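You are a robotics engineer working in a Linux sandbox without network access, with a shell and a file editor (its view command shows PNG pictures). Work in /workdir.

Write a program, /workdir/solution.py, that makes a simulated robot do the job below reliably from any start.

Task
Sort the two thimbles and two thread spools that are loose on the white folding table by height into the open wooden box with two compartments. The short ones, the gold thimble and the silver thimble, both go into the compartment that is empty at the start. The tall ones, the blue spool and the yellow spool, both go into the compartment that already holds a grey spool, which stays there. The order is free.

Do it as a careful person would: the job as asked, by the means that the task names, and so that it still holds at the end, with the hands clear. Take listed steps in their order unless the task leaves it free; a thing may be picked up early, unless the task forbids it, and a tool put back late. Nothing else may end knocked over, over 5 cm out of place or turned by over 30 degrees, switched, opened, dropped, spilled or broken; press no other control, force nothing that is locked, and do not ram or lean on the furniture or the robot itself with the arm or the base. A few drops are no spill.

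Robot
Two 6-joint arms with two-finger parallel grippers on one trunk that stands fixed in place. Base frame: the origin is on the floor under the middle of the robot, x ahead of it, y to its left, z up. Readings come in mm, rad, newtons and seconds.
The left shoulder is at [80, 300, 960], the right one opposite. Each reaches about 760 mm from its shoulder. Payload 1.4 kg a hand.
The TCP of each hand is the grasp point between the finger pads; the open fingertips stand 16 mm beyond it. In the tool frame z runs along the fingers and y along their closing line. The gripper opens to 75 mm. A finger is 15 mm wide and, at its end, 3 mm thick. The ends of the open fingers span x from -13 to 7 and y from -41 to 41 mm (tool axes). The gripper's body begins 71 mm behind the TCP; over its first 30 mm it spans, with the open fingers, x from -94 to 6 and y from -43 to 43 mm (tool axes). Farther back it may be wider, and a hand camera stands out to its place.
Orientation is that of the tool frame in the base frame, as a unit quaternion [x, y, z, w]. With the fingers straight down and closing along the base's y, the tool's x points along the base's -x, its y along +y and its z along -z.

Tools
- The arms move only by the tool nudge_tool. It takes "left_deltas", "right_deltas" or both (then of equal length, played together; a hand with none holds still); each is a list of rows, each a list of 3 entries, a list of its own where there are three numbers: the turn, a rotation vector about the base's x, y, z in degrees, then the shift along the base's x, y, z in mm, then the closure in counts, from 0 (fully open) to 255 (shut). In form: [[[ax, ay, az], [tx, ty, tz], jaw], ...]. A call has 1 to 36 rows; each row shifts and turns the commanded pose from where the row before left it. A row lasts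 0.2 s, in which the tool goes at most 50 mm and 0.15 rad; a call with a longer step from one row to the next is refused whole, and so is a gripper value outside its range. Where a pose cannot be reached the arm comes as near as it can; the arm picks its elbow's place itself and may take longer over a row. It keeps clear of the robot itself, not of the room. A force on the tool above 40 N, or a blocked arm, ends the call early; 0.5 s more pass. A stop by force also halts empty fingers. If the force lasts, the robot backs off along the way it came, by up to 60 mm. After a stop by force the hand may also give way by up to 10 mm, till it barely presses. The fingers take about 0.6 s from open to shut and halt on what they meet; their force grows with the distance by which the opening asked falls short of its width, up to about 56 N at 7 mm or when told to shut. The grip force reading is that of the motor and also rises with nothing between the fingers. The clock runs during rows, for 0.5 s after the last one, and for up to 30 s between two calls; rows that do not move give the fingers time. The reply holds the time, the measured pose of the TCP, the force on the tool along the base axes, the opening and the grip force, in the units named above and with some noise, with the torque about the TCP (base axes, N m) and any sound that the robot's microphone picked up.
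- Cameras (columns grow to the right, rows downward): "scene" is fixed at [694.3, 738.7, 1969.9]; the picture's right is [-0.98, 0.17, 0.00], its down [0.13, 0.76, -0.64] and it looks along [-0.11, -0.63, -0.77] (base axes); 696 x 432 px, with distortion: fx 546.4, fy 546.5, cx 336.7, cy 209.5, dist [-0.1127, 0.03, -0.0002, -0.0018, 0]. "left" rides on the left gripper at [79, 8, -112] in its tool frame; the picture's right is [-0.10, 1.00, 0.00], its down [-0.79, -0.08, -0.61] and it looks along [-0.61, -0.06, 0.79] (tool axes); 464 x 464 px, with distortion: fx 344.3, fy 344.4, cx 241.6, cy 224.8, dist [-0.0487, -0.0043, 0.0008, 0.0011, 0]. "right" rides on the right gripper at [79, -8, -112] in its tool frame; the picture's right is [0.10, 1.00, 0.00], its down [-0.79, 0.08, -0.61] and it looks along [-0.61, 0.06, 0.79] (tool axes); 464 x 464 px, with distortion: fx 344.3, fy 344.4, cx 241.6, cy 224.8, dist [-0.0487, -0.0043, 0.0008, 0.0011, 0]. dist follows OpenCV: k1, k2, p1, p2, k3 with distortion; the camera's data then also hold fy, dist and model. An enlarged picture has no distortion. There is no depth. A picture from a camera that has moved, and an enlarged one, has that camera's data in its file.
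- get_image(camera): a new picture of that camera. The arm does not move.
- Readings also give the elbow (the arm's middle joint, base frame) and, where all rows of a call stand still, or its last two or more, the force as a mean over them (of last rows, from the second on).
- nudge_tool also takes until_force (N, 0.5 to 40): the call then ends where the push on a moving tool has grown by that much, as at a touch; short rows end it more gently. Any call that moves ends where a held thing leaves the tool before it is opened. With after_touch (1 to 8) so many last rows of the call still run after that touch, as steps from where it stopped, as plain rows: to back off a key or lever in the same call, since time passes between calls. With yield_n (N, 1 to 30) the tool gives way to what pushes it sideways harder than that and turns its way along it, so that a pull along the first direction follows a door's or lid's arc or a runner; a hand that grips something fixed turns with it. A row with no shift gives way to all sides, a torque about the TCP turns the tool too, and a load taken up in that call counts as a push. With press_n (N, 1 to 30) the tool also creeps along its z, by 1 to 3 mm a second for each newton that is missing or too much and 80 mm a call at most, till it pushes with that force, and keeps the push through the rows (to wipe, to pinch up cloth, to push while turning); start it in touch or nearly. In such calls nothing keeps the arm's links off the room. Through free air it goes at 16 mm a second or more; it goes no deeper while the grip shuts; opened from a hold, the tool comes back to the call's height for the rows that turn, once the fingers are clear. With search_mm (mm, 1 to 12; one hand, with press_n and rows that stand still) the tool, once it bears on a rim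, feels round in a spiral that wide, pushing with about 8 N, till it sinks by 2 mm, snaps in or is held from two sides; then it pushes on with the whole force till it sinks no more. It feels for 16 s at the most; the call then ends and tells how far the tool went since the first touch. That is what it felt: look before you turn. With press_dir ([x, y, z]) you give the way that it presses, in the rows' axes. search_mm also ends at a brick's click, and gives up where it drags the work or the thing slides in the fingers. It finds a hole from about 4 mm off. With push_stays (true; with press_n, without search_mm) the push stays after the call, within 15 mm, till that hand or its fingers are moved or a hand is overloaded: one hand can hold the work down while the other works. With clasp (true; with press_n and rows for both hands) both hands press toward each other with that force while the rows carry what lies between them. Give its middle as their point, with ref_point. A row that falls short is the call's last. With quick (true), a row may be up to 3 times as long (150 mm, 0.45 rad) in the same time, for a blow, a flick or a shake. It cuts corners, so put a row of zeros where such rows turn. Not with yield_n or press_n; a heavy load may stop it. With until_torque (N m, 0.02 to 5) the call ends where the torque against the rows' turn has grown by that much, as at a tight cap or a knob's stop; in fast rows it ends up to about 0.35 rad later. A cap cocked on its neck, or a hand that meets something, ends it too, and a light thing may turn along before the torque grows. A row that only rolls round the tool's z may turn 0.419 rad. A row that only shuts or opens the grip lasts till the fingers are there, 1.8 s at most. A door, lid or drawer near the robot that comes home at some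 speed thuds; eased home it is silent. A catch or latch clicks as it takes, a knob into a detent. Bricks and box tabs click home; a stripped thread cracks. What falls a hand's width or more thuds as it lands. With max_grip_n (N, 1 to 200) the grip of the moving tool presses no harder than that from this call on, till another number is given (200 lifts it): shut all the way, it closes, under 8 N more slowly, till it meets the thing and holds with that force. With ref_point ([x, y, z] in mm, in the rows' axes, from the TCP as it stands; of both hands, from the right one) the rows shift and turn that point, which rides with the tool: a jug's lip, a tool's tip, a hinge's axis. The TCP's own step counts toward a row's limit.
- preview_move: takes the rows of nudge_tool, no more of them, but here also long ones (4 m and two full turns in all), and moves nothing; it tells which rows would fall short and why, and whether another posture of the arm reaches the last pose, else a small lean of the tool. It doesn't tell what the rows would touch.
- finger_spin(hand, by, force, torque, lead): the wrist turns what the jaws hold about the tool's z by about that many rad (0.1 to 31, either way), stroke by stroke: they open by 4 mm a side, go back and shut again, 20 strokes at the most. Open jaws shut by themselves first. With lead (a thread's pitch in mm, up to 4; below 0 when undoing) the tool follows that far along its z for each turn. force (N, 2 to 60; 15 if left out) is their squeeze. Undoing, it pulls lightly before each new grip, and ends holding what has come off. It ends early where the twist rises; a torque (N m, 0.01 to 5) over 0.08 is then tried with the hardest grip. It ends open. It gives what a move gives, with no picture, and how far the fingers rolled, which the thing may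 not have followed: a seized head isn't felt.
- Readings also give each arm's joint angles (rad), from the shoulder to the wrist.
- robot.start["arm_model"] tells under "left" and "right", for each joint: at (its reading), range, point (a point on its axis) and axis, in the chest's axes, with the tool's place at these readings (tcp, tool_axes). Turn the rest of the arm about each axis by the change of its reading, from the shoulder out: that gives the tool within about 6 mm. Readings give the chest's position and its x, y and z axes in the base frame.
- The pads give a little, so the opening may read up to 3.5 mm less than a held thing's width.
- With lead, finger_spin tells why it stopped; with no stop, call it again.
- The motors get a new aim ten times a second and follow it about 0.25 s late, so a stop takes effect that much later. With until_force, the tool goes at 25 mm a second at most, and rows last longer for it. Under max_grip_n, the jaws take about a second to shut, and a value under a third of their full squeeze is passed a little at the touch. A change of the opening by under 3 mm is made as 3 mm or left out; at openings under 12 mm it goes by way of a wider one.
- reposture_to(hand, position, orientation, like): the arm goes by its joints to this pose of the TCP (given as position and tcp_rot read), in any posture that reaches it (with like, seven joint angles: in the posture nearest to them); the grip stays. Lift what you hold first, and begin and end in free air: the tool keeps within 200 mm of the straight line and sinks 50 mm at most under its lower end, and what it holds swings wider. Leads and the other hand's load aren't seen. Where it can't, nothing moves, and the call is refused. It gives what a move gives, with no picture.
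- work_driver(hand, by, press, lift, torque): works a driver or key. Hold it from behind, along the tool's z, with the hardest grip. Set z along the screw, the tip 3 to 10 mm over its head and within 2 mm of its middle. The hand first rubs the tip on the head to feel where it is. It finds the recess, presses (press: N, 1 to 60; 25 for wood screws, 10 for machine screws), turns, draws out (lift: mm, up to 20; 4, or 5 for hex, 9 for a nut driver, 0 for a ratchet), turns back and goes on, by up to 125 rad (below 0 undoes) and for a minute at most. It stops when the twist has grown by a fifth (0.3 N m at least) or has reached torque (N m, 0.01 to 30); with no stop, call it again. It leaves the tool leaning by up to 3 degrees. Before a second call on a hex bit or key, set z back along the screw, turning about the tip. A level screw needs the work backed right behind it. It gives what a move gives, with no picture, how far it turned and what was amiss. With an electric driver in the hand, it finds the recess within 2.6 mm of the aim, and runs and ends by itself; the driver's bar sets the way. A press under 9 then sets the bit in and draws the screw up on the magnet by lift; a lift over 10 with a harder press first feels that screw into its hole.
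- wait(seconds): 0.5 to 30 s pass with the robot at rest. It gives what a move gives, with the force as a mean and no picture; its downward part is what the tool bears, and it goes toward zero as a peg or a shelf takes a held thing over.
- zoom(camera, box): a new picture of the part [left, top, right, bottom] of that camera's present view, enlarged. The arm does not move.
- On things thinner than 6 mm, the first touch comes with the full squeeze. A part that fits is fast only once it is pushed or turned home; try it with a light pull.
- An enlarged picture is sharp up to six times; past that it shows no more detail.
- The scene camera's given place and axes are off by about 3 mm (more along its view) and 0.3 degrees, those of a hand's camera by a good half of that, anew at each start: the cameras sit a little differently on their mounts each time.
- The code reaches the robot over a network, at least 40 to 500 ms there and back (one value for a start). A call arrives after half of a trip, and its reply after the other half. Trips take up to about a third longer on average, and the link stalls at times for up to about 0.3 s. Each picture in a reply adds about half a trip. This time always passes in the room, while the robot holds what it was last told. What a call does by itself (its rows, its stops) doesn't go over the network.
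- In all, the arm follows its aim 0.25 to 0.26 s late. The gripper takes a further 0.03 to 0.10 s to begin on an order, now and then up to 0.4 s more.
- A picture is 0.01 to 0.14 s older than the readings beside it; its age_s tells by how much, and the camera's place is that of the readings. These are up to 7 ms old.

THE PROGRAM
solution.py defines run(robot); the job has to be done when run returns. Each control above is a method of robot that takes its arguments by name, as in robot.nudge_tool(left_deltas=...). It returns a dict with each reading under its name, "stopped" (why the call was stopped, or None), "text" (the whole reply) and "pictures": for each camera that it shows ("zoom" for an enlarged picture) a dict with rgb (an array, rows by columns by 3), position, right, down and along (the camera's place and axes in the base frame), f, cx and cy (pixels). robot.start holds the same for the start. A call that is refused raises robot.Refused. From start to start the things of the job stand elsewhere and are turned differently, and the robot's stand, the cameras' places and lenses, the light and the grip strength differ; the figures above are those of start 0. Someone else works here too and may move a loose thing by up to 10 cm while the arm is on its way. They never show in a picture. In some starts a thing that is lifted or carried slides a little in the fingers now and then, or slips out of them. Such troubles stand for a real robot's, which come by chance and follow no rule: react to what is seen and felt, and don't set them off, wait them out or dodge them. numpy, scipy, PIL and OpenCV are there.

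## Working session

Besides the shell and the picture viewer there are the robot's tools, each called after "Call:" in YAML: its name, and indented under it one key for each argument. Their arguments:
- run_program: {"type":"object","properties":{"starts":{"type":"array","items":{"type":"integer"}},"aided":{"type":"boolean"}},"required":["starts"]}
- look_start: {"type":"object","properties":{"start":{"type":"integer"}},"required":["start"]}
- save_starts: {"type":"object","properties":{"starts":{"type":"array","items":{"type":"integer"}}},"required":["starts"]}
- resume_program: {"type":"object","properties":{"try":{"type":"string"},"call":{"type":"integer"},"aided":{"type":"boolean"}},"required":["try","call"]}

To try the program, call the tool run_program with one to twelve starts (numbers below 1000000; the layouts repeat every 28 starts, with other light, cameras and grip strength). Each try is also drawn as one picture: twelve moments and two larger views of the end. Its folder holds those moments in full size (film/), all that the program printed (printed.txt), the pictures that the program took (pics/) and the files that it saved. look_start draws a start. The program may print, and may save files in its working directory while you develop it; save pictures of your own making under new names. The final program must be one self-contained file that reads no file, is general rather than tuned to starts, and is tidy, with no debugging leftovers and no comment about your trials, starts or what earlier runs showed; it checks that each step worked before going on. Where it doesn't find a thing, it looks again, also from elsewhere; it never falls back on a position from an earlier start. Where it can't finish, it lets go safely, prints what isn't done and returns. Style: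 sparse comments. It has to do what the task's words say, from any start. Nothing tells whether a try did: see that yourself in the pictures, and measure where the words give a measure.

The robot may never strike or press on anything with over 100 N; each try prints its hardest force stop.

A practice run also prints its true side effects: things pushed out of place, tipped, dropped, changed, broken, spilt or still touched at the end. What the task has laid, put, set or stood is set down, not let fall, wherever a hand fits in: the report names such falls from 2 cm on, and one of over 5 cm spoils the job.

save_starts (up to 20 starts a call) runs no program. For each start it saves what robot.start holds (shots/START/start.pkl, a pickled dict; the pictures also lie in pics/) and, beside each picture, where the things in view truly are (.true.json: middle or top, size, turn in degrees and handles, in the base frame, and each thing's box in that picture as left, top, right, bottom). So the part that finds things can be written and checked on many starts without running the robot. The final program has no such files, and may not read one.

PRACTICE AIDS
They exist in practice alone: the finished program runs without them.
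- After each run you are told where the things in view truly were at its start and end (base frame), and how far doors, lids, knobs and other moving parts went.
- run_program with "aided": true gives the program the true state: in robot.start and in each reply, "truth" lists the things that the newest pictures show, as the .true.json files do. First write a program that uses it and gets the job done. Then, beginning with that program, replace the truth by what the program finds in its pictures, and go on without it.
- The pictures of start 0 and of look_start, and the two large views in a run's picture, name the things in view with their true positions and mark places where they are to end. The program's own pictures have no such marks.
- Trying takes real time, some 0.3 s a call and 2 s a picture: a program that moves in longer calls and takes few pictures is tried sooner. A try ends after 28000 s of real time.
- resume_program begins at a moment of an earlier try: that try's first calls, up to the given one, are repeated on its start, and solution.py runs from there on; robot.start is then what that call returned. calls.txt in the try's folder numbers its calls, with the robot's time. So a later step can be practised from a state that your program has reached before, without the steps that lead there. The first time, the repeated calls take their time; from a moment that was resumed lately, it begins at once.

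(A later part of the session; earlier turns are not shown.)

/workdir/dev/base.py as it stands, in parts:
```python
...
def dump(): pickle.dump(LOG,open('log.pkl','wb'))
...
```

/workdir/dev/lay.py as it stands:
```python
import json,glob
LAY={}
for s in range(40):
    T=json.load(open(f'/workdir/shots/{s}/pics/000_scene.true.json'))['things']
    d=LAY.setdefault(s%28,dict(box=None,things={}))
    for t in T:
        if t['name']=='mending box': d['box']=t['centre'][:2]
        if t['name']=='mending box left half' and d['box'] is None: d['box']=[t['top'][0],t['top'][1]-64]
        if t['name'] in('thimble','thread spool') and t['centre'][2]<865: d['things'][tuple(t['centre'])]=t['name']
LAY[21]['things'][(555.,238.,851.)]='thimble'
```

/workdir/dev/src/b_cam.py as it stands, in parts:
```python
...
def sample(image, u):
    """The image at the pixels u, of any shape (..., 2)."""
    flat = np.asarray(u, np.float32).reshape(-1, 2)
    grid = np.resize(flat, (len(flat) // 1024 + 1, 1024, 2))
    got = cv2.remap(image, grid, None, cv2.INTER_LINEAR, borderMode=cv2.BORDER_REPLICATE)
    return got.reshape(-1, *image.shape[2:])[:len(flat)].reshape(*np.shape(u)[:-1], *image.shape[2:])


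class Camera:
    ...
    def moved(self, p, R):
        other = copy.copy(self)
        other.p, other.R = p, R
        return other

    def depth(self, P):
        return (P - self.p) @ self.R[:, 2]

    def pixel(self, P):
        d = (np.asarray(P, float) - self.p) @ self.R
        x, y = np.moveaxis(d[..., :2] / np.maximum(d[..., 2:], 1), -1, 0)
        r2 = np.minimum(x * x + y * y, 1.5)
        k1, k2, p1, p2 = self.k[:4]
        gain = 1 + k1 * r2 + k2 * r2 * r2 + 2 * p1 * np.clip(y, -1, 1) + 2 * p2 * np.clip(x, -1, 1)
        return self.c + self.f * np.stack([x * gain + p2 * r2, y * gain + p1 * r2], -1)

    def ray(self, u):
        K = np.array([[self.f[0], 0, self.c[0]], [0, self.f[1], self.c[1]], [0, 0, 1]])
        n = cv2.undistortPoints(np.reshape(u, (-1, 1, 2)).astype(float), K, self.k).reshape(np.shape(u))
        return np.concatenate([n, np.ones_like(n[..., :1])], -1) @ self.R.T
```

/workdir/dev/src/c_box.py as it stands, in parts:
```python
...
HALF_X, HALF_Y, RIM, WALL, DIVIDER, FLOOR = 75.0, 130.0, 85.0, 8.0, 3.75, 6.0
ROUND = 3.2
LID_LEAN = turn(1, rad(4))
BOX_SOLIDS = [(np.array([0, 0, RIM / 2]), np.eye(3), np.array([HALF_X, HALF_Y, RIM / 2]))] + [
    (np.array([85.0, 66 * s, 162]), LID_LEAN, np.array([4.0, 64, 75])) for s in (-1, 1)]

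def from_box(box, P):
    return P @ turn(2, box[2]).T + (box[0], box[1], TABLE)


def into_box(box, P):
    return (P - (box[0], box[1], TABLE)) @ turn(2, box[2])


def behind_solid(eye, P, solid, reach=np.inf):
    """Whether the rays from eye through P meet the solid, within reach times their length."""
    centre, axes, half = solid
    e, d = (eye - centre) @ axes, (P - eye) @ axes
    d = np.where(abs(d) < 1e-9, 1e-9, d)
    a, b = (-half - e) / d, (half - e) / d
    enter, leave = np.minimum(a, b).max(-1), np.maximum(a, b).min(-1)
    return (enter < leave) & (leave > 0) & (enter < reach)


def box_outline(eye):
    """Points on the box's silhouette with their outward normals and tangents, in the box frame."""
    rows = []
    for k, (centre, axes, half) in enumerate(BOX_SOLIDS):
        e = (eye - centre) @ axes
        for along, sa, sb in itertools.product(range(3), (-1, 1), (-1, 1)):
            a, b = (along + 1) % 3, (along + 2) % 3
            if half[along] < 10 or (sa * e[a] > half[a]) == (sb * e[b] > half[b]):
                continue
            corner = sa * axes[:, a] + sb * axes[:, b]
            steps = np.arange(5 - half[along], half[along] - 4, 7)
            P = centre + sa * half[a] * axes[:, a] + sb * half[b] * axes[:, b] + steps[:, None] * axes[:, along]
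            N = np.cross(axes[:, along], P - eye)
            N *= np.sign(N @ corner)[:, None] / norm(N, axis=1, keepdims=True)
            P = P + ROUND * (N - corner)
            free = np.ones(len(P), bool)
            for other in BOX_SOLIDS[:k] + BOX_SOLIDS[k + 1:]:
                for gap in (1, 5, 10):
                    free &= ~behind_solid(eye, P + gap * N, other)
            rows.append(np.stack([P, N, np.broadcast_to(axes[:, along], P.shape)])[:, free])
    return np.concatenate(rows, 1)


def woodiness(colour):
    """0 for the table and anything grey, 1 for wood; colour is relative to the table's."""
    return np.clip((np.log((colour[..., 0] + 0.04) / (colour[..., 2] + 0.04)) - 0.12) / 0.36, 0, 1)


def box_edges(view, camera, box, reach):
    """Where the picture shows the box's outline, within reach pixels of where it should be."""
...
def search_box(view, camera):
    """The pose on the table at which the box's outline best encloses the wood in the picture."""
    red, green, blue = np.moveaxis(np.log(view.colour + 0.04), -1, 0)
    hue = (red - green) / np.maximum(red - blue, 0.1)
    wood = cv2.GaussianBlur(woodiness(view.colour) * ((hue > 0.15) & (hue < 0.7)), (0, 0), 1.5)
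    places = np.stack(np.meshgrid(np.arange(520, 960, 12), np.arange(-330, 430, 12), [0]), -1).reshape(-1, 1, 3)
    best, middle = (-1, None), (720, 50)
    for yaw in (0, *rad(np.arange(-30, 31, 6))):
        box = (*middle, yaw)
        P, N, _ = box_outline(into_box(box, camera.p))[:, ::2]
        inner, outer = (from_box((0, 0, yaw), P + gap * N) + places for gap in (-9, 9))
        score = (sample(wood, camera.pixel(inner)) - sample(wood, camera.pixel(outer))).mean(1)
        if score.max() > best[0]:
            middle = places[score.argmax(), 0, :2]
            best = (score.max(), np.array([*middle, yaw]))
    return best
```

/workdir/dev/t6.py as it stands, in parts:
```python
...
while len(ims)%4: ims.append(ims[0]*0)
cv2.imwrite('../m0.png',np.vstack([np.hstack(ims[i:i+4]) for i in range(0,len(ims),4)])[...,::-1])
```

```bash
cd /workdir/dev && cat > src/a_geom.py <<'E'
import copy
import itertools

import cv2
import numpy as np
from scipy.spatial import ConvexHull
from scipy.spatial.transform import Rotation

TABLE = 840.0
SIGN = {'left': 1, 'right': -1}
rad = np.radians
norm = np.linalg.norm


def turn(axis, angle):
    c, s = np.cos(angle), np.sin(angle)
    i, j = (axis + 1) % 3, (axis + 2) % 3
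    R = np.zeros(np.shape(angle) + (3, 3))
    R[..., axis, axis], R[..., i, i], R[..., i, j], R[..., j, i], R[..., j, j] = 1, c, -s, s, c
    return R


def rotation(vector):
    return cv2.Rodrigues(np.asarray(vector, float))[0]


def grid(*axes):
    return np.stack(np.meshgrid(*axes, indexing='ij'), -1).reshape(-1, len(axes)).astype(float)


# ---------------------------------------------------------------- arm and hand geometry

UPPER, FORE, WRIST = 264.0, np.array([-60.0, 0, 245]), 74.0
TOOL = np.array([44, 0, 166.3])
FORE_LENGTH, FORE_ANGLE = norm(FORE), np.arctan2(-FORE[0], FORE[2])
LOW = np.array([-2.4, -1.4, FORE_ANGLE + 0.2, -1.48, -1.4, -1.95])
HIGH = np.array([2.4, 1.95, 2.9, 1.48, 1.4, 1.95])


def foot(side):
    return np.array([60.0, 300 * SIGN[side], 960])


def bearing(side, p):
    d = np.asarray(p)[..., :2] - foot(side)[:2]
    return np.arctan2(d[..., 1], d[..., 0])


def attitude(heading, tilt):
    """Fingers leaning by tilt from straight down toward heading, and closing level."""
    return turn(2, heading) @ turn(1, np.pi - tilt)


def forward(side, q):
    """Tool pose for the joints base, shoulder, elbow, wrist pitch, wrist yaw and roll."""
    R = turn(2, q[..., 0])
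    p = foot(side) + 20 * R[..., 0]
    for joint, link in enumerate(((0, 0, UPPER), FORE, (0, 0, WRIST)), 1):
        R = R @ turn(1, q[..., joint])
        p = p + R @ link
    R = R @ turn(0, q[..., 4]) @ turn(2, q[..., 5])
    return p + R @ TOOL, R


def inverse(side, p, R):
    """Joints for a tool pose; NaN where the arm is too short."""
    w = p - R @ TOOL - foot(side)
    base = np.arctan2(w[..., 1], w[..., 0])
    M = turn(2, -base) @ R
    pitch, yaw = np.arctan2(M[..., 0, 2], M[..., 2, 2]) % (2 * np.pi), -np.arcsin(M[..., 1, 2])
    N = turn(0, -yaw) @ turn(1, -pitch) @ M
    r, h = norm(w[..., :2], axis=-1) - 20 - WRIST * np.sin(pitch), w[..., 2] - WRIST * np.cos(pitch)
    c = (r * r + h * h - UPPER ** 2 - FORE_LENGTH ** 2) / (2 * UPPER * FORE_LENGTH)
    bend = np.arccos(np.where(abs(c) <= 1, c, np.nan))
    shoulder = np.arctan2(r, h) - np.arctan2(FORE_LENGTH * np.sin(bend), UPPER + FORE_LENGTH * np.cos(bend))
    elbow = bend + FORE_ANGLE
    roll = np.arctan2(N[..., 1, 0], N[..., 0, 0])
    return np.stack([base, shoulder, elbow, pitch - shoulder - elbow, yaw, roll], -1)


def read_joints(side, reply):
    j, s = reply[side + '_joint angles'], SIGN[side]
    return np.array([-s * j[0], j[1], j[3], j[4], s * (np.pi / 2 - j[5]), -s * j[6]])


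FINGER = np.array([(7, 0, 16), (7, 3, 16), (-8, 0, 16), (-8, 3, 16), (7, 0, -57), (7, 21, -57), (7, 21, -45),
                   (-50, 0, -30), (-94, 0, -57), (-94, 20, -57)], float)
RAIL = grid((-94, 7), (-44, 44), (-85, -57))


def fingers(width, points=FINGER):
    return [(points + (0, width / 2, 0)) * (1, s, 1) for s in (-1, 1)]
E
cat > src/d_survey.py <<'E'


# ---------------------------------------------------------------- calibration

SCENE, BOX, ARM = slice(0, 6), slice(6, 9), {'left': slice(9, 24), 'right': slice(24, 39)}
LEAN = turn(1, rad(-1.15))


def droop(q):
    """How far the links sag past their motors."""
    none = np.zeros(q.shape[:-1])
    return rad(np.stack([none, 0.33 + 0.33 * np.sin(q[..., 1]), none + 0.46,
                         0.67 * np.sin(q[..., 1:4].sum(-1)), -0.64 * q[..., 4], none], -1))


class View:
    """A picture, its colours relative to the table's, and its camera as the readings give it."""

    def __init__(self, picture, arm=None):
        self.camera = Camera(picture)
        self.side = arm.side if arm else None
        rgb = picture['rgb'].astype(np.float32)
        self.hidden = np.zeros(rgb.shape[:2], np.uint8)
        if arm:
            self.q = arm.q
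            p, R = forward(arm.side, arm.motors)
            self.mount = R.T @ (self.camera.p - p), R.T @ self.camera.R
            for part in (RAIL * (1, 1.5, 1), *fingers(arm.width)):
                corners = np.int32(self.camera.pixel(p + part @ R.T))
                cv2.fillConvexPoly(self.hidden, cv2.convexHull(corners), 1)
            self.hidden = cv2.dilate(self.hidden, np.ones((9, 9), np.uint8))
        self.hidden = np.pad(self.hidden[3:-3, 3:-3], 3, constant_values=1)
        top = grid(np.arange(530, 950, 8), np.arange(-300, 420, 8), [TABLE])
        u = self.camera.pixel(top[self.camera.depth(top) > 20])
        u = u[sample(self.hidden, u) == 0]
        colours = sample(rgb, u) if len(u) > 60 else rgb[self.hidden == 0]
        self.colour = rgb / np.median(colours[colours[:, 2] >= np.percentile(colours[:, 2], 70)], 0)


class Survey:
    """Running estimate of the box's pose and of the errors of the scene camera, the arms and their cameras."""

    def __init__(self, start):
        self.home = {side: read_joints(side, start) for side in SIGN}
        arm = [*rad([0.3, 0.3, 0.3, 3.2, 1, 2.6]), 1.5, 1.5, 1.5, 1.6, 1.2, 1.6, *rad([0.17] * 3)]
        self.mean = np.zeros(39)
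        self.cov = np.diag(np.square([4, 4, 4, *rad([0.3] * 3), 1, 1, 1] + 2 * arm))
        self.random = np.random.default_rng(0)

    @property
    def box(self):
        return self.mean[BOX].copy()

    def expect_box(self, pose, mm, angle):
        self.mean[BOX] = pose
        self.cov[BOX], self.cov[:, BOX] = 0, 0
        self.cov[BOX, BOX] = np.diag(np.square([mm, mm, angle]))

    def origin(self, side, error):
        """The readings are right about the tool's place in the posture that the arm starts in."""
        home = self.home[side]
        read, true = forward(side, np.array([home, home + error[:6] + droop(home)]))[0]
        return read + error[6:9] - LEAN @ true

    def tool(self, side, q, state=None):
        error = (self.mean if state is None else state)[ARM[side]]
        p, R = forward(side, q + error[:6] + droop(q))
        return self.origin(side, error) + p @ LEAN.T, LEAN @ R

    def joints(self, side, p, R):
        """Joint readings at which the tool truly has this pose; NaN where it can't."""
        error = self.mean[ARM[side]]
        q = inverse(side, (p - self.origin(side, error)) @ LEAN, LEAN.T @ R) - error[:6]
        q = q - droop(q)
        return np.where(((q > LOW) & (q < HIGH)).all(-1, keepdims=True), q, np.nan)

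    def camera(self, view, state=None):
        state = self.mean if state is None else state
        if view.side is None:
            return view.camera.moved(view.camera.p + state[SCENE][:3], rotation(state[SCENE][3:]) @ view.camera.R)
        p, R = self.tool(view.side, view.q, state)
        error = state[ARM[view.side]]
        return view.camera.moved(p + R @ (view.mount[0] + error[9:12]), R @ rotation(error[12:]) @ view.mount[1])

    def update(self, view):
        """Fits the box's outline in the view and, if it fits, takes over what that tells."""
        root = np.linalg.cholesky(self.cov)
        jitter = np.array([0.7] * 3 + [rad(0.09)] * 3) * (1 if view.side else 0.2)

        def scene(z):
            state = self.mean + root @ z[6:]
            camera, e = self.camera(view, state), jitter * z[:6]
            return camera.moved(camera.p + e[:3], rotation(e[3:]) @ camera.R), state[BOX]

        def pixels(z, P):
            camera, box = scene(z)
            return camera.pixel(from_box(box, P))

        def slopes(z, P):
            u = pixels(z, P)
            return u, np.stack([pixels(z + 0.01 * d, P) - u for d in np.eye(len(z))], -1) / 0.01

        z = np.zeros(6 + len(self.mean))
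        camera, box = scene(z)
        P, N, _ = box_outline(into_box(box, camera.p))
        seen = (camera.depth(from_box(box, P)) > 30) & (sample(view.hidden, pixels(z, P)) == 0)
        if seen.sum() < 30:
            return False
        P, N = P[seen][::2], N[seen][::2]
        u, J = slopes(z, P)
        spread = np.sqrt(np.mean(J ** 2) * len(z))
        if spread > 4:
            guesses = 1.3 * self.random.standard_normal((6000, len(z)))
            u = u + np.einsum('pij,gj->gpi', J, guesses)
            out = pixels(z, P + 7 * N) - pixels(z, P)
            wood = cv2.GaussianBlur(woodiness(view.colour), (0, 0), 3)
            clear = sum(sample(view.hidden, u + s * out) for s in (-1, 1)) == 0
            z = guesses[((sample(wood, u - out) - sample(wood, u + out)) * clear).sum(1).argmax()]
        for reach in (20, 12, 6, 3) if spread > 4 else (10, 5, 3):
            P, U, n, expected = box_edges(view, *scene(z), reach)
            if len(P) < 25:
                return False
            for _ in range(3):
                u, J = slopes(z, P)
                miss, J = np.sum((u - U) * n, 1) - 0.3, np.einsum('pi,pij->pj', n, J)
                weight = 1 / (1 + (4 * miss / reach) ** 2)
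                information = J.T * weight @ J + np.eye(len(z))
                z = np.linalg.solve(information, J.T * weight @ (J @ z - miss))
        self.last = (np.sum(abs(miss) < 1), expected, z @ z, spread, scene(z), U)
        if np.sum(abs(miss) < 1) < max(25, 0.45 * expected) or z @ z > 45:
            return False
        self.mean = self.mean + root @ z[6:]
        self.cov = root @ np.linalg.inv(information)[6:, 6:] @ root.T
        return True
E
sed -i 's/^ROUND = 3.2/ROUND = 2.5/; s/np.array(\[85.0, 66 \* s, 162\])/np.array([84.4, 66 * s, 162])/' src/c_box.py
sed -i "s/places = np.stack(np.meshgrid(np.arange(520, 960, 12), np.arange(-330, 430, 12), \[0\]), -1).reshape(-1, 1, 3)/places = grid(np.arange(520, 960, 12), np.arange(-330, 430, 12), [0])[:, None]/" src/c_box.py
cat > env.py <<'E'
import pickle,sys,time,glob,os,types
from scipy.optimize import least_squares
exec(''.join(open(f).read() for f in sorted(glob.glob('/workdir/dev/src/*.py'))))
from lay import LAY
np.set_printoptions(precision=2,suppress=True,linewidth=200)
def pose_of(r,side): return np.array(r[side+'_position']),Rotation.from_quat(r[side+'_tcp_rot']).as_matrix()
def tile(ims,nc,out):
    h=max(i.shape[0] for i in ims);w=max(i.shape[1] for i in ims)
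    ims=[np.pad(i,((0,h-i.shape[0]),(0,w-i.shape[1]),(0,0))) for i in ims]
    while len(ims)%nc: ims.append(ims[0]*0)
    cv2.imwrite(out,np.vstack([np.hstack(ims[i:i+nc]) for i in range(0,len(ims),nc)])[...,::-1])
MNT={'left':(np.array([78.03,8.05,-112.86]),np.array([[-0.0977,-0.7871,-0.609],[0.9952,-0.077,-0.0601],[0.0004,-0.612,0.7909]])),'right':(np.array([79.03,-7.43,-113.45]),np.array([[0.0977,-0.7872,-0.6089],[0.9952,0.0774,0.0595],[0.0003,-0.6118,0.791]]))}
def tool_of(pic,side):
    c=Camera(pic);R=c.R@MNT[side][1].T;u,_,v=np.linalg.svd(R);R=u@v
    return c.p-R@MNT[side][0],R
E
cat > t14.py <<'E'
exec(open('env.py').read())
DATA=[]
for s in (3,2,8,13,18,25):
    L=pickle.load(open(f'../runs/009_start{s}/log.pkl','rb'));tb=np.array([*LAY[s]['box'],0.])
    S=Survey(pickle.load(open(f'../shots/{s}/start.pkl','rb')))
    v=View(L[0][1]['pictures']['scene']);S.expect_box(search_box(v,v.camera)[1],12,.06)
    V=[];out=[];t0=time.time()
    for t,r in L:
        pic=list(r['pictures'].values())[0]
        if t in SIGN:
            q=inverse(t,*tool_of(pic,t));d=np.sign(r['cmd'][0]-r['prev'][0])
            v=View(pic,types.SimpleNamespace(side=t,motors=q,q=q-[rad(.11)*d,0,0,0,0,0],width=75))
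            before=S.tool(t,v.q)[0]-[*S.box[:2],0]
        else: v=View(pic)
        S.last=None;ok=S.update(v);v.rgb=pic['rgb'];V.append(v);v.ok=ok
        if t in SIGN: v.before=before;v.after=S.tool(t,v.q)[0]-[*S.box[:2],0]
        v.last=S.last
    print(s,'box err',S.box-tb,'time',round(time.time()-t0,1))
    for side in(None,*SIGN):
        W=[v for v in V if v.side==side]
        print(' ',side,' '.join('%s%s'%('' if v.ok else '!','-' if v.last is None else '%d/%d:%d'%v.last[:3]) for v in W))
        if side: print('    err',np.array([norm(v.after-(S.tool(side,v.q)[0]-[*S.box[:2],0])) for v in W]).round(1),np.degrees(S.mean[ARM[side]][:6]))
    for v in V:
        c=S.camera(v);M=turn(2,-S.box[2]);c=c.moved(from_box(tb,into_box(S.box,c.p)),M@c.R)
        DATA.append(dict(s=s,side=v.side,cam=c.__dict__,rgb=v.rgb,white=(v.rgb[200,200]+1e-9)/(v.colour[200,200]+1e-12),hidden=v.hidden,colour=v.colour.astype(np.float16),box=tb))
pickle.dump(DATA,open('views1.pkl','wb'))
E
python t14.py
```

```text
3 box err [-1.27 -1.63 -0.  ] time 3.6
  None 152/176:0 140/175:6 34/36:2 56/57:1 41/41:0
  left 60/66:6 76/95:1 119/147:2 140/151:1 95/113:6 44/52:0 89/128:4 !33/45:50 76/78:14 76/81:4 101/140:0 77/81:7 84/102:4 84/104:3 60/75:1
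    err [3.4 3.2 3.7 3.  2.2 2.6 1.  1.6 0.3 0.4 0.3 0.3 0.5 0.5 0.3] [ 0.03 -0.11 -0.15  4.63  1.37  1.33]
  right 93/119:14 58/99:15 99/128:1 120/164:5 109/128:1 91/103:4 120/155:1 83/89:1 43/51:11 111/130:6 67/73:9 41/68:1 91/133:2 93/121:4 96/138:2
    err [3.8 2.5 2.4 3.1 2.9 1.8 1.9 2.2 1.1 1.2 0.8 1.  0.8 0.3 0. ] [ 0.05 -0.41 -0.01 -0.05  0.76 -3.14]
2 box err [ 0.51  0.   -0.  ] time 3.5
  None 129/177:6 130/177:17 46/54:11 51/57:3 54/54:1
  left 98/135:0 123/134:3 75/83:1 96/107:0 125/131:1 103/111:1 100/103:3 69/93:3 98/114:2 65/80:0 60/72:0 77/84:2 83/86:4 70/76:1 73/76:1
    err [1.8 0.6 1.1 1.  1.3 1.3 1.2 0.8 0.6 0.4 0.4 0.4 0.5 0.3 0.4] [ 0.19  0.19  0.16  0.72  0.55 -1.59]
  right 75/83:3 120/145:1 124/162:4 113/121:0 134/148:0 114/135:1 74/90:2 98/106:1 109/134:3 58/60:3 68/79:3 93/113:1 74/115:1 112/121:2 102/116:1
    err [3.  2.7 1.7 1.3 1.5 1.2 1.  0.9 0.7 0.4 0.2 0.2 0.2 0.1 0. ] [-0.13 -0.06  0.06 -4.94  0.63 -2.64]
8 box err [ 0.65  0.45 -0.  ] time 3.5
  None 149/176:1 118/166:10 43/67:0 45/61:0 43/55:1
  left 83/104:1 109/123:2 104/147:2 118/139:2 78/97:1 93/100:2 64/74:1 82/89:1 73/85:3 69/74:0 85/91:1 43/45:0 108/123:0 75/76:1 93/99:0
    err [1.4 1.2 0.8 1.1 0.5 0.9 0.8 1.  0.5 0.3 0.3 0.4 0.3 0.4 0.5] [ 0.31 -0.03 -0.05 -3.43  0.38 -1.2 ]
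  right 132/157:2 83/93:0 107/154:0 112/158:0 98/116:3 69/91:1 !39/122:1 98/136:0 !40/73:45 26/53:1 94/137:0 !- 63/72:0 87/115:1 87/97:0
    err [1.  0.8 0.7 0.3 0.3 0.4 0.4 0.2 0.2 0.3 0.2 0.3 0.3 0.  0. ] [-0.14  0.05 -0.11 -2.93  0.23  1.21]
13 box err [0.43 0.17 0.  ] time 3.5
  None 136/176:2 114/170:10 35/39:5 46/57:5 !-
  left 110/127:3 143/156:0 77/103:1 88/101:0 118/143:2 140/155:3 91/105:2 97/126:3 83/104:1 93/104:1 97/119:9 95/121:2 93/106:8 119/129:1 92/103:0
    err [3.7 3.8 3.6 3.1 2.4 2.2 2.1 2.  2.  2.  0.8 0.7 0.7 0.5 0.5] [-0.15  0.14 -0.24 -2.52 -0.59 -2.98]
  right 81/85:2 148/176:2 46/48:0 129/176:2 117/155:3 79/88:0 119/162:0 97/110:1 113/149:3 121/144:1 94/136:6 81/100:0 91/101:4 87/90:3 110/151:3
    err [1.3 1.6 1.6 0.5 0.6 0.8 0.7 0.5 0.6 1.  0.6 0.6 1.  0.3 0. ] [-0.27  0.02  0.26  0.9  -0.97  2.12]
18 box err [-0.15 -0.37 -0.  ] time 3.5
  None 121/176:0 102/164:2 !- !20/35:3 35/56:4
  left 116/144:1 122/155:2 108/115:4 75/79:4 100/142:1 116/140:1 94/96:3 136/152:1 70/76:0 124/152:1 105/144:3 65/85:0 65/70:1 117/126:1 59/77:19
    err [3.5 2.8 2.1 2.2 2.2 1.7 1.6 2.  1.2 1.3 1.  1.  0.7 1.2 0.9] [ 0.31 -0.23 -0.05  1.5   1.56 -0.95]
  right 66/75:2 93/111:2 116/142:2 113/139:3 79/80:0 104/134:1 106/120:0 97/126:0 71/82:1 52/72:12 77/101:15 78/87:1 122/149:3 95/105:3 115/136:1
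    err [0.8 1.  0.7 1.1 1.2 1.6 1.7 1.8 1.6 1.1 0.8 0.5 0.2 0.1 0. ] [-0.24  0.    0.03  0.64  0.11  3.21]
25 box err [ 0.31 -1.29 -0.  ] time 3.5
  None 140/177:2 102/173:5 25/35:4 33/39:0 !-
  left 118/146:4 89/100:1 146/157:1 91/113:1 33/33:3 86/99:3 89/104:7 119/151:6 79/80:1 49/63:14 110/114:0 50/71:0 100/102:2 136/144:1 89/97:1
    err [1.9 2.2 3.2 3.4 1.9 2.9 1.6 2.1 1.8 1.2 1.4 1.7 0.8 1.2 1.2] [ 0.22  0.1  -0.21  2.78 -0.19 -0.74]
  right 95/113:1 136/163:3 32/32:0 134/155:0 120/145:0 82/94:5 123/143:0 101/134:1 110/138:2 109/146:0 103/133:1 123/138:3 81/94:1 117/155:1 128/143:1
    err [0.7 1.3 0.9 0.7 0.9 0.4 0.3 0.5 0.7 0.5 0.7 0.1 0.2 0.2 0. ] [-0.23 -0.04 -0.06  1.84  0.41 -2.18]
```

```bash
cd /workdir/dev && cat >> env.py <<'E'
def cam_of(d):
    c=Camera.__new__(Camera);c.__dict__.update(d['cam']);return c
def named(s):
    T=LAY[s%28]['things'];th=sorted([p for p,n in T.items() if n=='thimble'],key=lambda p:p[1]);sp=sorted([p for p,n in T.items() if n!='thimble'],key=lambda p:p[1])
    return dict(silver=th[0],gold=th[-1],yellow=sp[0],blue=sp[-1])
E
cat > t15.py <<'E'
exec(open('env.py').read())
D=pickle.load(open('views1.pkl','rb'))
rows=[]
for name in('silver','gold','blue','yellow'):
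    C={}
    for d in D:
        c=cam_of(d);P=np.array(named(d['s'])[name]);u=c.pixel(P);z=c.depth(P)
        if z<40 or sample(d['hidden'],u[None])[0] or min(u)<30 or max(u)>434 or behind_solid(into_box(d['box'],c.p),into_box(d['box'],P),BOX_SOLIDS[0],1): continue
        k=c.f[0]/z;h=(22 if name in('silver','gold') else 36)*k
        up=c.pixel(P+[0,0,1])-u;up/=norm(up);sc=h/75
        M=np.array([[-up[1]*sc,-up[0]*sc,0],[up[0]*sc,-up[1]*sc,0]]);M[:,2]=u-M[:,:2]@[75,75]
        im=cv2.warpAffine(d['rgb'],M,(150,150),flags=cv2.WARP_INVERSE_MAP|cv2.INTER_CUBIC)
        cv2.putText(im,'%d%s %.1f'%(d['s'],(d['side'] or 's')[0],k),(2,12),0,.4,(255,0,255))
        C.setdefault((d['s'],d['side']),[]).append((k,im))
    ims=[max(v,key=lambda a:a[0])[1] for v in C.values()]
    ims=(ims+[ims[0]*0]*24)[:24 if name=='silver' else 12] if name=='silver' else (ims+[ims[0]*0]*24)[:12]
    rows+=ims
tile(rows,12,'../m0.png')
E
python t15.py
```

```text
(no output)
```

View /workdir/m0.png

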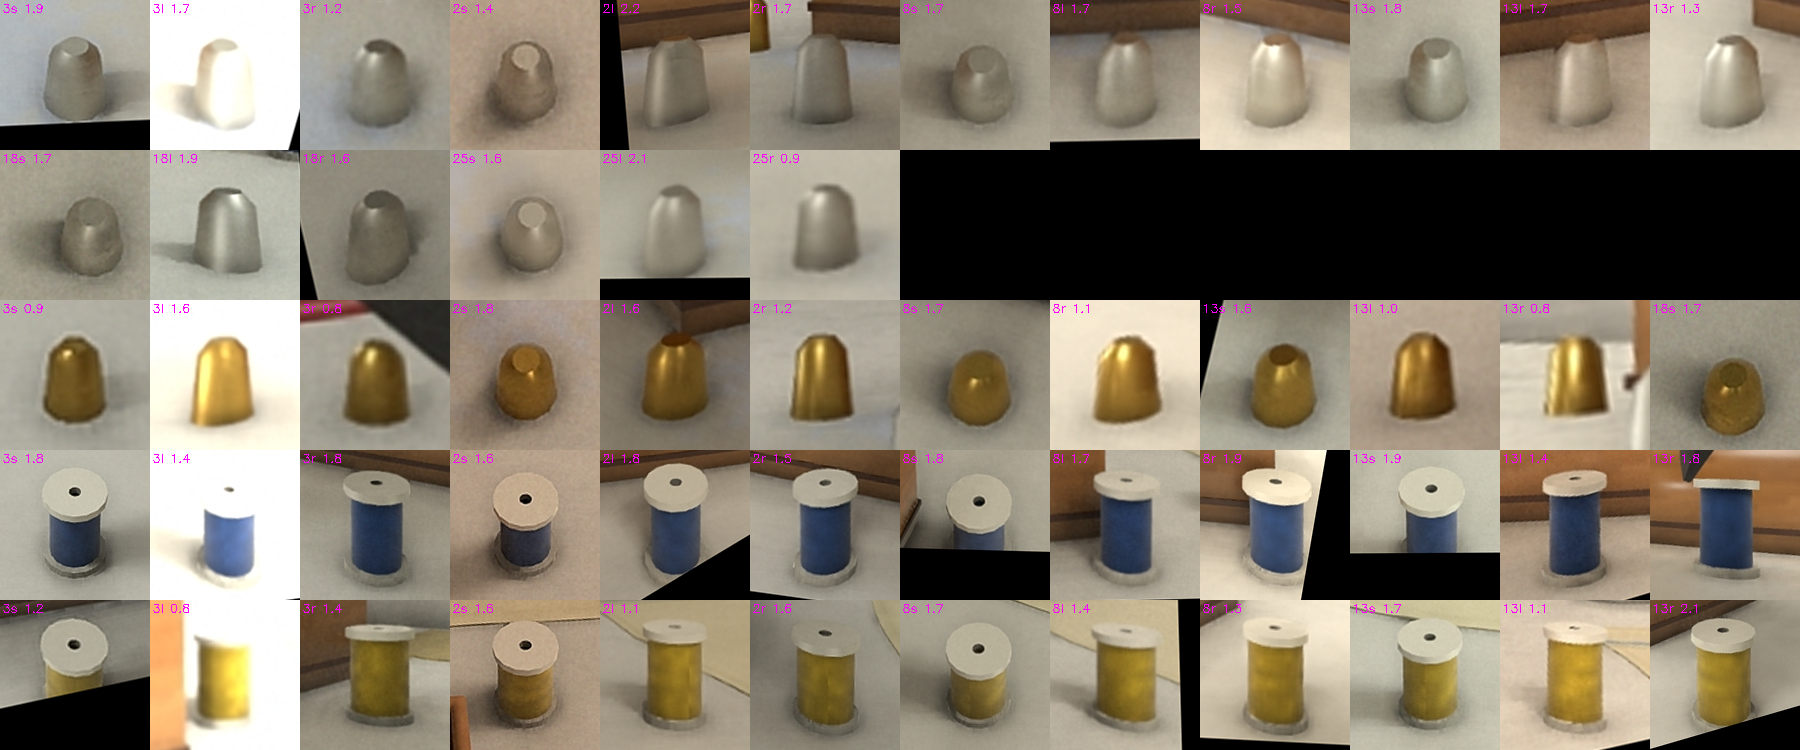

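```bash
cd /workdir/dev && cat > src/e_things.py <<'E'


# ---------------------------------------------------------------- thimbles and spools

# Convex parts as (height, radius) rings; the first one bears the colour.
THIMBLE = [[(0, 9.3), (18, 7.1), (22, 4)]]
SPOOL = [[(4, 12), (40, 12)], [(0, 15), (4, 15)], [(40, 15), (44, 15)]]
SHAPES = {'blue spool': SPOOL, 'yellow spool': SPOOL, 'gold thimble': THIMBLE, 'silver thimble': THIMBLE,
          'grey spool': SPOOL}
UP = np.array([0.0, 0, 1])


class Thing:
    """A thimble or spool; it stands where heading is None, else it lies with its top that way."""

    def __init__(self, name, place, heading=None, score=0.0):
        self.name, self.place, self.heading, self.score = name, np.array(place, float), heading, score
        self.shape = SHAPES[name]
        self.length, self.radius = np.concatenate(self.shape).max(0)

    @property
    def height(self):
        return self.length if self.heading is None else 2 * self.radius - 2 * (self.shape is THIMBLE)

    @property
    def centre(self):
        return self.place + UP * self.height / 2

    @property
    def axis(self):
        return UP if self.heading is None else turn(2, self.heading) @ turn(1, 0.12 * (self.shape is THIMBLE))[:, 0]

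    def contour(self, eye):
        """Edge points, their normals and points on the coloured part, as offsets from the centre."""
        sight = self.centre - eye
        distance = norm(sight)
        plane = np.linalg.svd(sight[None])[2][1:]
        across = np.linalg.svd(self.axis[None])[2][1:]
        ring = turn(2, np.linspace(0, 2 * np.pi, 24, endpoint=False))[:, :2, 0] @ across
        level = self.length / 2 - sight @ self.axis
        edges, nearer = [], []

        def cover(points, hull):
            return np.min(np.sum((hull[0] - points[:, None]) * hull[1], -1), -1)

        for part in sorted(self.shape, key=lambda part: max(part[0][0] - level, level - part[-1][0])):
            X = sight + np.concatenate([r * ring + (z - self.length / 2) * self.axis for z, r in part])
            flat = X @ plane.T * (distance ** 2 / (X @ sight))[:, None]
            corners = cv2.convexHull(flat.astype(np.float32))[:, 0].astype(float)
            sides = np.roll(corners, -1, 0) - corners
            lengths = norm(sides, axis=1)
            hull = corners, sides[:, ::-1] * (1, -1) / lengths[:, None]
            run = np.arange(0, lengths.sum(), self.radius / 6)
            k = np.searchsorted(np.cumsum(lengths), run, 'right')
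            points = corners[k] + sides[k] * (1 - (np.cumsum(lengths)[k] - run) / lengths[k])[:, None]
            free = np.all([cover(points, other) < -0.2 for other in nearer] + [run >= 0], 0)
            edges.append(np.stack([points, hull[1][k]])[:, free])
            if part is self.shape[0]:
                body = grid(*2 * [np.linspace(-1, 1, 13) * self.length / 2])
                body = body[np.all([cover(body, other) < -1.5 for other in nearer] + [cover(body, hull) > 1.5], 0)]
            nearer.append(hull)
        return (*np.concatenate(edges, 1) @ plane, body @ plane)


def coloured(name, colour):
    red, green, blue = np.moveaxis(np.log(colour + 0.04), -1, 0)
    if name.startswith('blue'):
        return blue - red > 0.25
    if name.startswith(('yellow', 'gold')):
        return (red - blue > 0.3) & (red - green < 0.33 * (red - blue))
    return (abs(red - blue - 0.05) < 0.3) & (green > -1.2)


def edge_directions(colour):
    """Per pixel, twice the angle of sharp edges as a vector, which is short where there is none."""
    fine = cv2.GaussianBlur(np.log(colour + 0.15), (0, 0), 1.0)
    fine -= 0.8 * cv2.GaussianBlur(fine, (0, 0), 3)
    gx, gy = (cv2.Sobel(fine, -1, *d, scale=1 / 8) for d in ((1, 0), (0, 1)))
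    xx, yy, xy = (cv2.GaussianBlur((a * b).mean(2), (0, 0), 0.7) for a, b in ((gx, gx), (gy, gy), (gx, gy)))
    floor = 3 * np.median(xx + yy) + 0.003 ** 2
    return np.dstack([xx - yy, 2 * xy]) / (xx + yy + floor)[..., None]


class Finder:
    """Finds things in one view by their contours and colours."""

    def __init__(self, view, camera, box):
        self.view, self.camera, self.box = view, camera, box
        self.directions = edge_directions(view.colour)

    def visible(self, P):
        return in_sight(self.box, self.camera.p, P) & (self.camera.depth(P) > 40) & (
            sample(self.view.hidden, self.camera.pixel(P)) == 0)

    def scores(self, thing, places):
        """How well the picture shows the thing's contour and colour at each of these neighbouring places."""
        P, N, body = thing.contour(self.camera.p)
        centres = (places + UP * thing.height / 2)[:, None]
        n = self.camera.pixel(thing.centre + P + N) - self.camera.pixel(thing.centre + P)
        angle = 2 * np.arctan2(n[:, 1], n[:, 0])
        seen, inside = self.visible(thing.centre + P), self.visible(thing.centre + body)
        if seen.mean() < 0.4:
            return np.zeros(len(places))
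        along = sample(self.directions, self.camera.pixel(centres + P[seen]))
        score = np.sum(along * np.c_[np.cos(angle), np.sin(angle)][seen], (1, 2)) / np.sqrt(seen.sum() * len(P))
        if inside.sum() < 4:
            return score * 0.6
        share = coloured(thing.name, sample(self.view.colour, self.camera.pixel(centres + body[inside]))).mean(1)
        return score * np.clip(share / 0.6, 0, 1)

    def refine(self, thing):
        thing = Thing(thing.name, thing.place, thing.heading)
        ground = thing.place[2]
        for reach in (3.0, 2.0, 1.2, 1.2):
            P, N, _ = thing.contour(self.camera.p)
            seen = self.visible(thing.centre + P)
            if seen.sum() < 10:
                return thing
            P, N, sight = P[seen], N[seen], thing.centre - self.camera.p
            steps = np.linspace(-reach, reach, 25)
            tangent = np.cross(N, sight) / norm(sight)
            line = thing.centre + P[:, None] + steps[:, None] * N[:, None]
            gap = N[:, None] * norm(sight) / self.camera.f[0]
            a, b = (sum(sample(self.view.colour, self.camera.pixel(line + s * gap + j * tangent[:, None]))
                        for j in (-0.7, 0, 0.7)) / 3 for s in (-1, 1))
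            slope = norm(a - b, axis=2) / (a + b + 0.3).mean(2)
            best = slope.argmax(1)
            miss = steps[best]
            weight = np.minimum(slope.max(1) / 0.04, 1) * (abs(miss) < reach) / (1 + (2.5 * miss / reach) ** 2) / 0.7 ** 2
            J = np.c_[N - np.outer(np.sum(N * P, 1), sight / (sight @ sight)), np.sum(N * np.cross(UP, P), 1)]
            prior = np.diag(1 / np.square([20, 20, 1.5, 1e-4 if thing.heading is None else 0.3]))
            step = np.linalg.solve(J.T * weight @ J + prior, J.T * weight @ miss + prior[2] * (ground - thing.place[2]))
            thing.place += step[:3]
            if thing.heading is not None:
                thing.heading += step[3]
        thing.score = self.scores(thing, thing.place[None])[0]
        return thing

    def find(self, name, allowed, ground=TABLE, lying=False):
        """The best matches, at places for which allowed is true."""
        headings = np.arange(0, np.pi * (1 + (SHAPES[name] is THIMBLE)), np.pi / 8) if lying else [None]
        model = Thing(name, (0, 0, ground), headings[0])
        worth = cv2.blur(norm(self.directions, axis=2), (25, 25)) > 0.2
        worth &= cv2.dilate(np.uint8(coloured(name, self.view.colour)), np.ones((21, 21))) > 0
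        u = 2.0 * np.argwhere(worth[::2, ::2])[:, ::-1]
        if len(u) == 0:
            return []
        rays = self.camera.ray(u)
        places = self.camera.p + rays * (model.centre[2] - self.camera.p[2]) / np.minimum(rays[:, 2:], -1e-3)
        keep = allowed(places) & (self.camera.depth(places) < self.camera.f[0] / 0.6)
        keep[keep] = self.visible(places[keep] + UP * model.height / 4)
        places[:, 2] = ground
        cells = np.unique(np.c_[u // 36, np.log(norm(places - self.camera.p, axis=1)) // 0.2][keep], axis=0, return_inverse=True)[1].ravel()
        places, rough = places[keep], []
        for cell, heading in itertools.product(np.unique(cells), headings):
            here = places[cells == cell]
            scores = self.scores(Thing(name, here.mean(0), heading), here)
            rough.append(Thing(name, here[scores.argmax()], heading, scores.max()))
        rough = sorted((thing for thing in rough if thing.score > 0.2), key=lambda thing: -thing.score)
        return sorted(map(self.refine, rough[:6]), key=lambda thing: -thing.score)
E
python - <<'E'
s=open('/workdir/dev/src/c_box.py').read()
s=s.replace('''def box_outline(eye):''','''def in_sight(box, eye, P):
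    """Whether the box leaves the points P in view from eye."""
    eye, P = into_box(box, eye), into_box(box, P)
    at_rim = eye + (P - eye) * ((RIM - eye[2]) / np.minimum(P[..., 2:] - eye[2], -1e-6))
    through_top = (eye[2] > RIM) & (compartment(P) != 0) & (compartment(at_rim) == compartment(P))
    body, *lids = (behind_solid(eye, P, solid, 1) for solid in BOX_SOLIDS)
    return (through_top | ~body) & ~np.any(lids, 0)


def box_outline(eye):''').replace('''def behind_solid(''','''def compartment(P):
    """1 or -1 for points of the box frame over the left or right compartment, else 0."""
    x, y = abs(P[..., 0]), abs(P[..., 1])
    return np.sign(P[..., 1]) * ((x < HALF_X - WALL) & (y > DIVIDER) & (y < HALF_Y - WALL))


def behind_solid(''')
open('/workdir/dev/src/c_box.py','w').write(s)
E
cat > t16.py <<'E'
exec(open('env.py').read())
D=pickle.load(open('views1.pkl','rb'))
FULL=dict(silver='silver thimble',gold='gold thimble',blue='blue spool',yellow='yellow spool')
def job(i):
    d=D[i];v=types.SimpleNamespace(colour=d['colour'].astype(np.float32),hidden=d['hidden']);c=cam_of(d);F=Finder(v,c,d['box']);out=[]
    def allowed(P):
        B=abs(into_box(d['box'],P));return (P[:,0]>460)&(P[:,0]<880)&(abs(P[:,1]-50)<450)&((B[:,0]>82)|(B[:,1]>137))
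    for k,name in FULL.items():
        t0=time.time();R=F.find(name,allowed);T=np.array([*named(d['s'])[k][:2],TABLE]);t=Thing(name,T)
        if d['s']==25 and k=='blue': continue
        vis=F.visible(t.centre+t.contour(c.p)[0]).mean() if c.depth(T)>40 else 0
        good=[r for r in R if norm(r.place-T)<14];bad=[r for r in R if norm(r.place-T)>=14]
        out.append((i,k,vis,c.f[0]/c.depth(T),good[0].score if good else 0,good[0].place-T if good else np.full(3,np.nan),bad[0].score if bad else 0,bad[0].place if bad else None,time.time()-t0,d['side']))
    return out
import multiprocessing as mp
cv2.setNumThreads(1)
with mp.Pool(2) as p: O=sum(p.map(job,range(len(D))),[])
pickle.dump(O,open('o16.pkl','wb'))
for k in FULL:
    R=[o for o in O if o[1]==k];V=[o for o in R if o[2]>.95 and o[3]>.65]
    print(k,len(V),'true pct',np.percentile([o[4] for o in V],[0,5,20,50,90]),'false',np.sort([o[6] for o in R])[::-1][:10],'time',np.mean([o[8] for o in R]).round(2),np.max([o[8] for o in R]).round(2))
    E=np.array([o[5] for o in V if o[4]>.3]);print('   err mean',E.mean(0),'std',E.std(0),'max',abs(E).max(0))
E
time OMP_NUM_THREADS=1 python t16.py
```

```text
silver 109 true pct [0.   0.45 0.64 0.71 0.81] false [0.76 0.69 0.56 0.56 0.54 0.53 0.51 0.5  0.48 0.48] time 0.15 0.34
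   err mean [ 0.61 -0.04 -0.24] std [2.72 1.57 0.74] max [12.99  5.05  2.69]
gold 75 true pct [0.   0.49 0.85 0.88 0.92] false [0.93 0.81 0.77 0.71 0.7  0.65 0.64 0.63 0.61 0.6 ] time 0.05 0.15
   err mean [ 2.18  1.96 -0.88] std [2.68 2.47 0.76] max [ 9.11 10.16  2.54]
blue 88 true pct [0.5  0.53 0.6  0.69 0.77] false [0.68 0.62 0.61 0.6  0.59 0.58 0.49 0.43 0.39 0.37] time 0.04 0.16
   err mean [-0.04 -0.57  0.22] std [1.97 1.5  1.09] max [11.56  6.42  3.22]
yellow 78 true pct [0.45 0.56 0.61 0.67 0.76] false [0.66 0.63 0.61 0.55 0.52 0.52 0.51 0.5  0.48 0.45] time 0.06 0.2
   err mean [-1.56  0.57  1.2 ] std [2.23 1.9  0.76] max [12.01  6.52  2.9 ]
real	0m35.363s
user	1m7.208s
sys	0m1.335s
```

```bash
cd /workdir/dev && cat >> env.py <<'E'
def crop(rgb,c,t,text,size=150,mm=40):
    u=c.pixel(t.centre);k=c.f[0]/c.depth(t.centre);sc=mm*k/(size/2)
    M=np.array([[sc,0,0],[0,sc,0.]]);M[:,2]=u-sc*size/2
    im=cv2.warpAffine(rgb,M,(size,size),flags=cv2.WARP_INVERSE_MAP|cv2.INTER_CUBIC)
    for p in (c.pixel(t.centre+t.contour(c.p)[0])-M[:,2])/sc: cv2.circle(im,tuple(np.int32(np.round(p))),0,(255,0,0),-1)
    cv2.putText(im,text,(2,12),0,.4,(255,0,255));return im
FULL=dict(silver='silver thimble',gold='gold thimble',blue='blue spool',yellow='yellow spool')
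E
cat > t17.py <<'E'
exec(open('env.py').read())
D=pickle.load(open('views1.pkl','rb'));O=pickle.load(open('o16.pkl','rb'));ims=[]
for k,name in FULL.items():
    R=[o for o in O if o[1]==k]
    for o in sorted(R,key=lambda o:-o[6])[:7]: ims.append(crop(D[o[0]]['rgb'],cam_of(D[o[0]]),Thing(name,o[7]),'F%d %.2f %.1f'%(o[0],o[6],o[3]),200))
    for o in sorted([o for o in R if o[2]>.95 and o[3]>.65],key=lambda o:o[4])[:3]: ims.append(crop(D[o[0]]['rgb'],cam_of(D[o[0]]),Thing(name,[*named(D[o[0]]['s'])[k][:2],TABLE]),'T%d %.2f %.1f'%(o[0],o[4],o[3]),200))
tile(ims,10,'../m0.png')
E
python t17.py
```

```text
(no output)
```

View /workdir/m0.png

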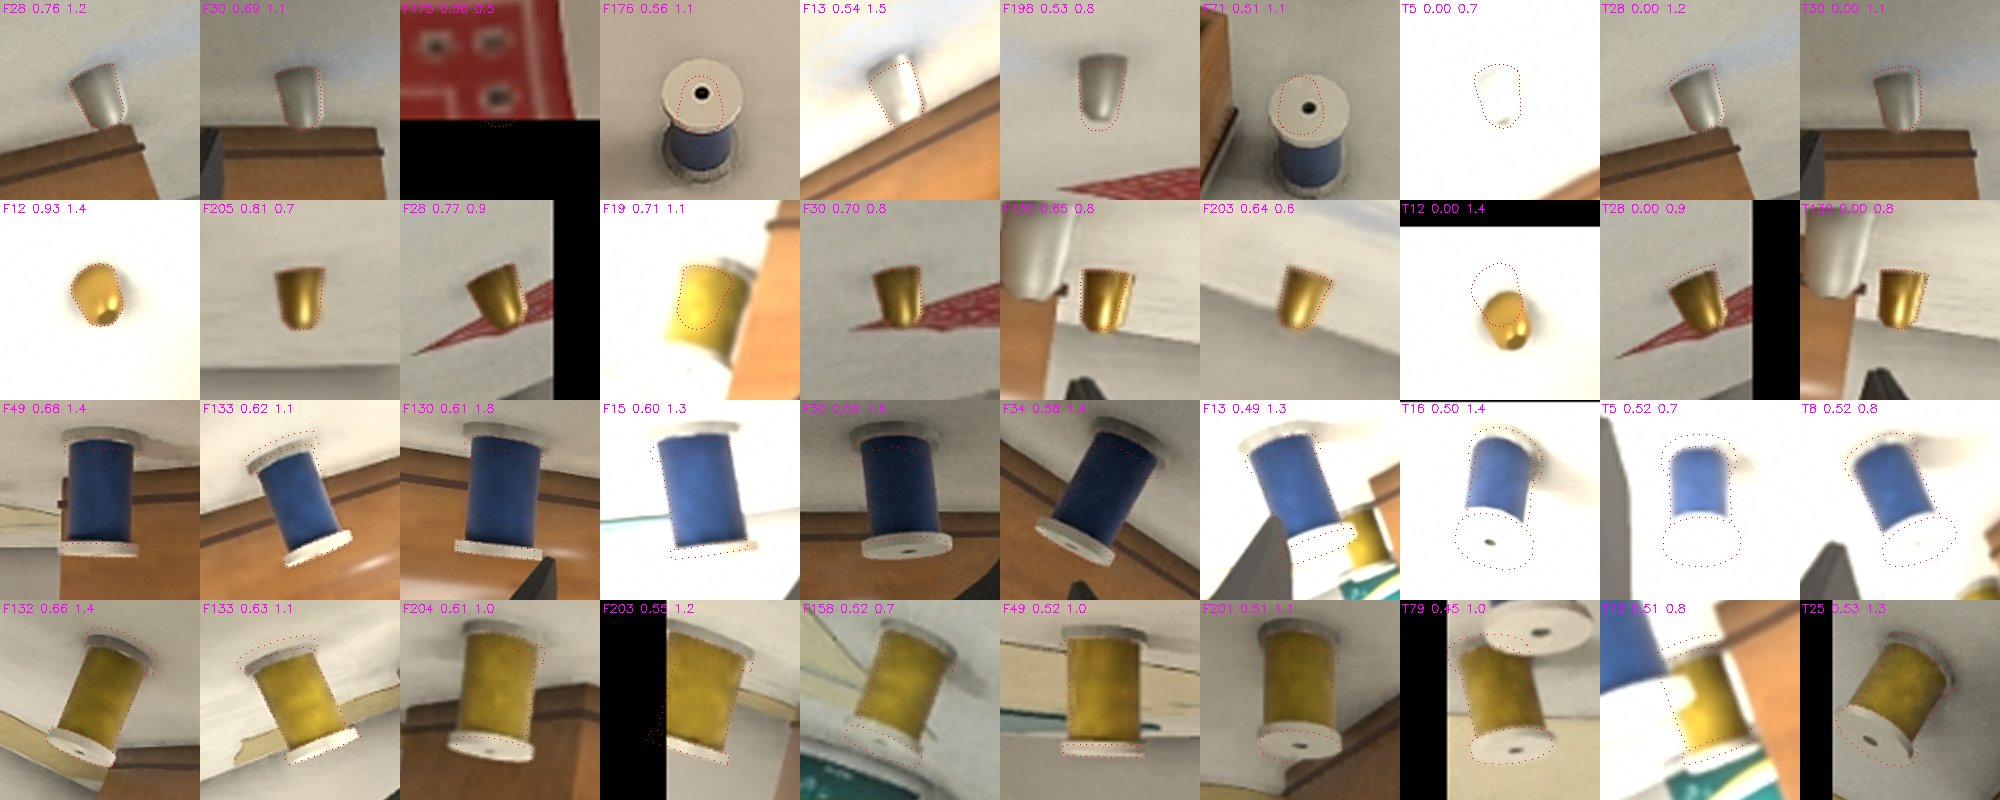

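```bash
cd /workdir/dev && cat > t18.py <<'E'
exec(open('env.py').read())
D=pickle.load(open('views1.pkl','rb'));ims=[]
for s,side,k in((3,'left',7),(8,'right',6),(8,'right',8),(8,'right',9),(8,'right',11),(18,'left',14),(25,'left',9),(3,'right',1)):
    L=[r for t,r in pickle.load(open(f'../runs/009_start{s}/log.pkl','rb')) if t==side];r=L[k]
    d=[d for d in D if d['s']==s and d['side']==side][k];c=cam_of(d);im=d['rgb'].copy()
    for u in c.pixel(from_box(d['box'],box_outline(into_box(d['box'],c.p))[0])):
        if abs(u).max()<999: cv2.circle(im,tuple(np.int32(np.round(u))),1,(0,0,255),-1)
    ims.append(im);q=inverse(side,*tool_of(r['pictures'][side],side))
    print(s,side,k,'cmd',np.degrees(r['cmd']),'moved',np.degrees(r['cmd']-r['prev']),'lag',np.degrees(q-r['cmd']),r['pictures'][side]['age_s'])
tile(ims,4,'../m0.png')
E
python t18.py
```

```text
3 left 7 cmd [-10.69  46.7   32.06  76.85   8.14  23.91] moved [ -0.86  37.77 -93.29  96.98   8.68  28.77] lag [ 0.18 -0.71  0.53 -0.73 -0.5  -0.39] 0.133
8 right 6 cmd [ 24.64   4.57 110.36   2.63 -10.32 -24.99] moved [-10.73 -40.51  74.28 -77.44 -14.66 -53.66] lag [ 0.12  0.82 -0.73  0.35  0.1   0.4 ] 0.042
8 right 8 cmd [ 33.82  26.    73.8   54.98  -9.48 -37.86] moved [ -5.59  13.93 -25.34  37.92 -25.91 -33.28] lag [ 0.11 -0.61  0.57 -0.44  0.23  0.43] 0.03
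8 right 9 cmd [42.18 28.51 80.36 44.54 -3.91 -3.83] moved [  8.36   2.51   6.56 -10.44   5.57  34.03] lag [-0.4  -0.33 -0.28  0.21 -0.74 -0.45] 0.047
8 right 11 cmd [ 35.76  22.42  93.5   22.58  -6.19 -24.38] moved [ 14.96   0.83  10.11  -6.85   3.39 -13.63] lag [ 0.05 -0.57 -0.42  0.33 -0.35  0.61] 0.015
18 left 14 cmd [-14.01  43.79  59.14  36.03  15.52  -5.38] moved [ 32.32  39.45 -59.04  32.66  37.42  39.8 ] lag [ 0.17 -0.94  0.4  -0.09 -0.46 -0.1 ] 0.031
25 left 9 cmd [-25.81  42.05  36.34  80.85  -3.54 -21.39] moved [ -9.93  23.82 -48.18  47.77 -16.69 -23.01] lag [ 0.22 -0.68  0.64 -0.54  0.22  0.36] 0.049
3 right 1 cmd [12.11  8.03 87.76 50.88 -5.14  0.69] moved [-11.8   -5.81   5.11   3.46   2.3    7.62] lag [ 0.18  0.85 -0.67 -0.11 -0.19 -0.53] 0.119
```

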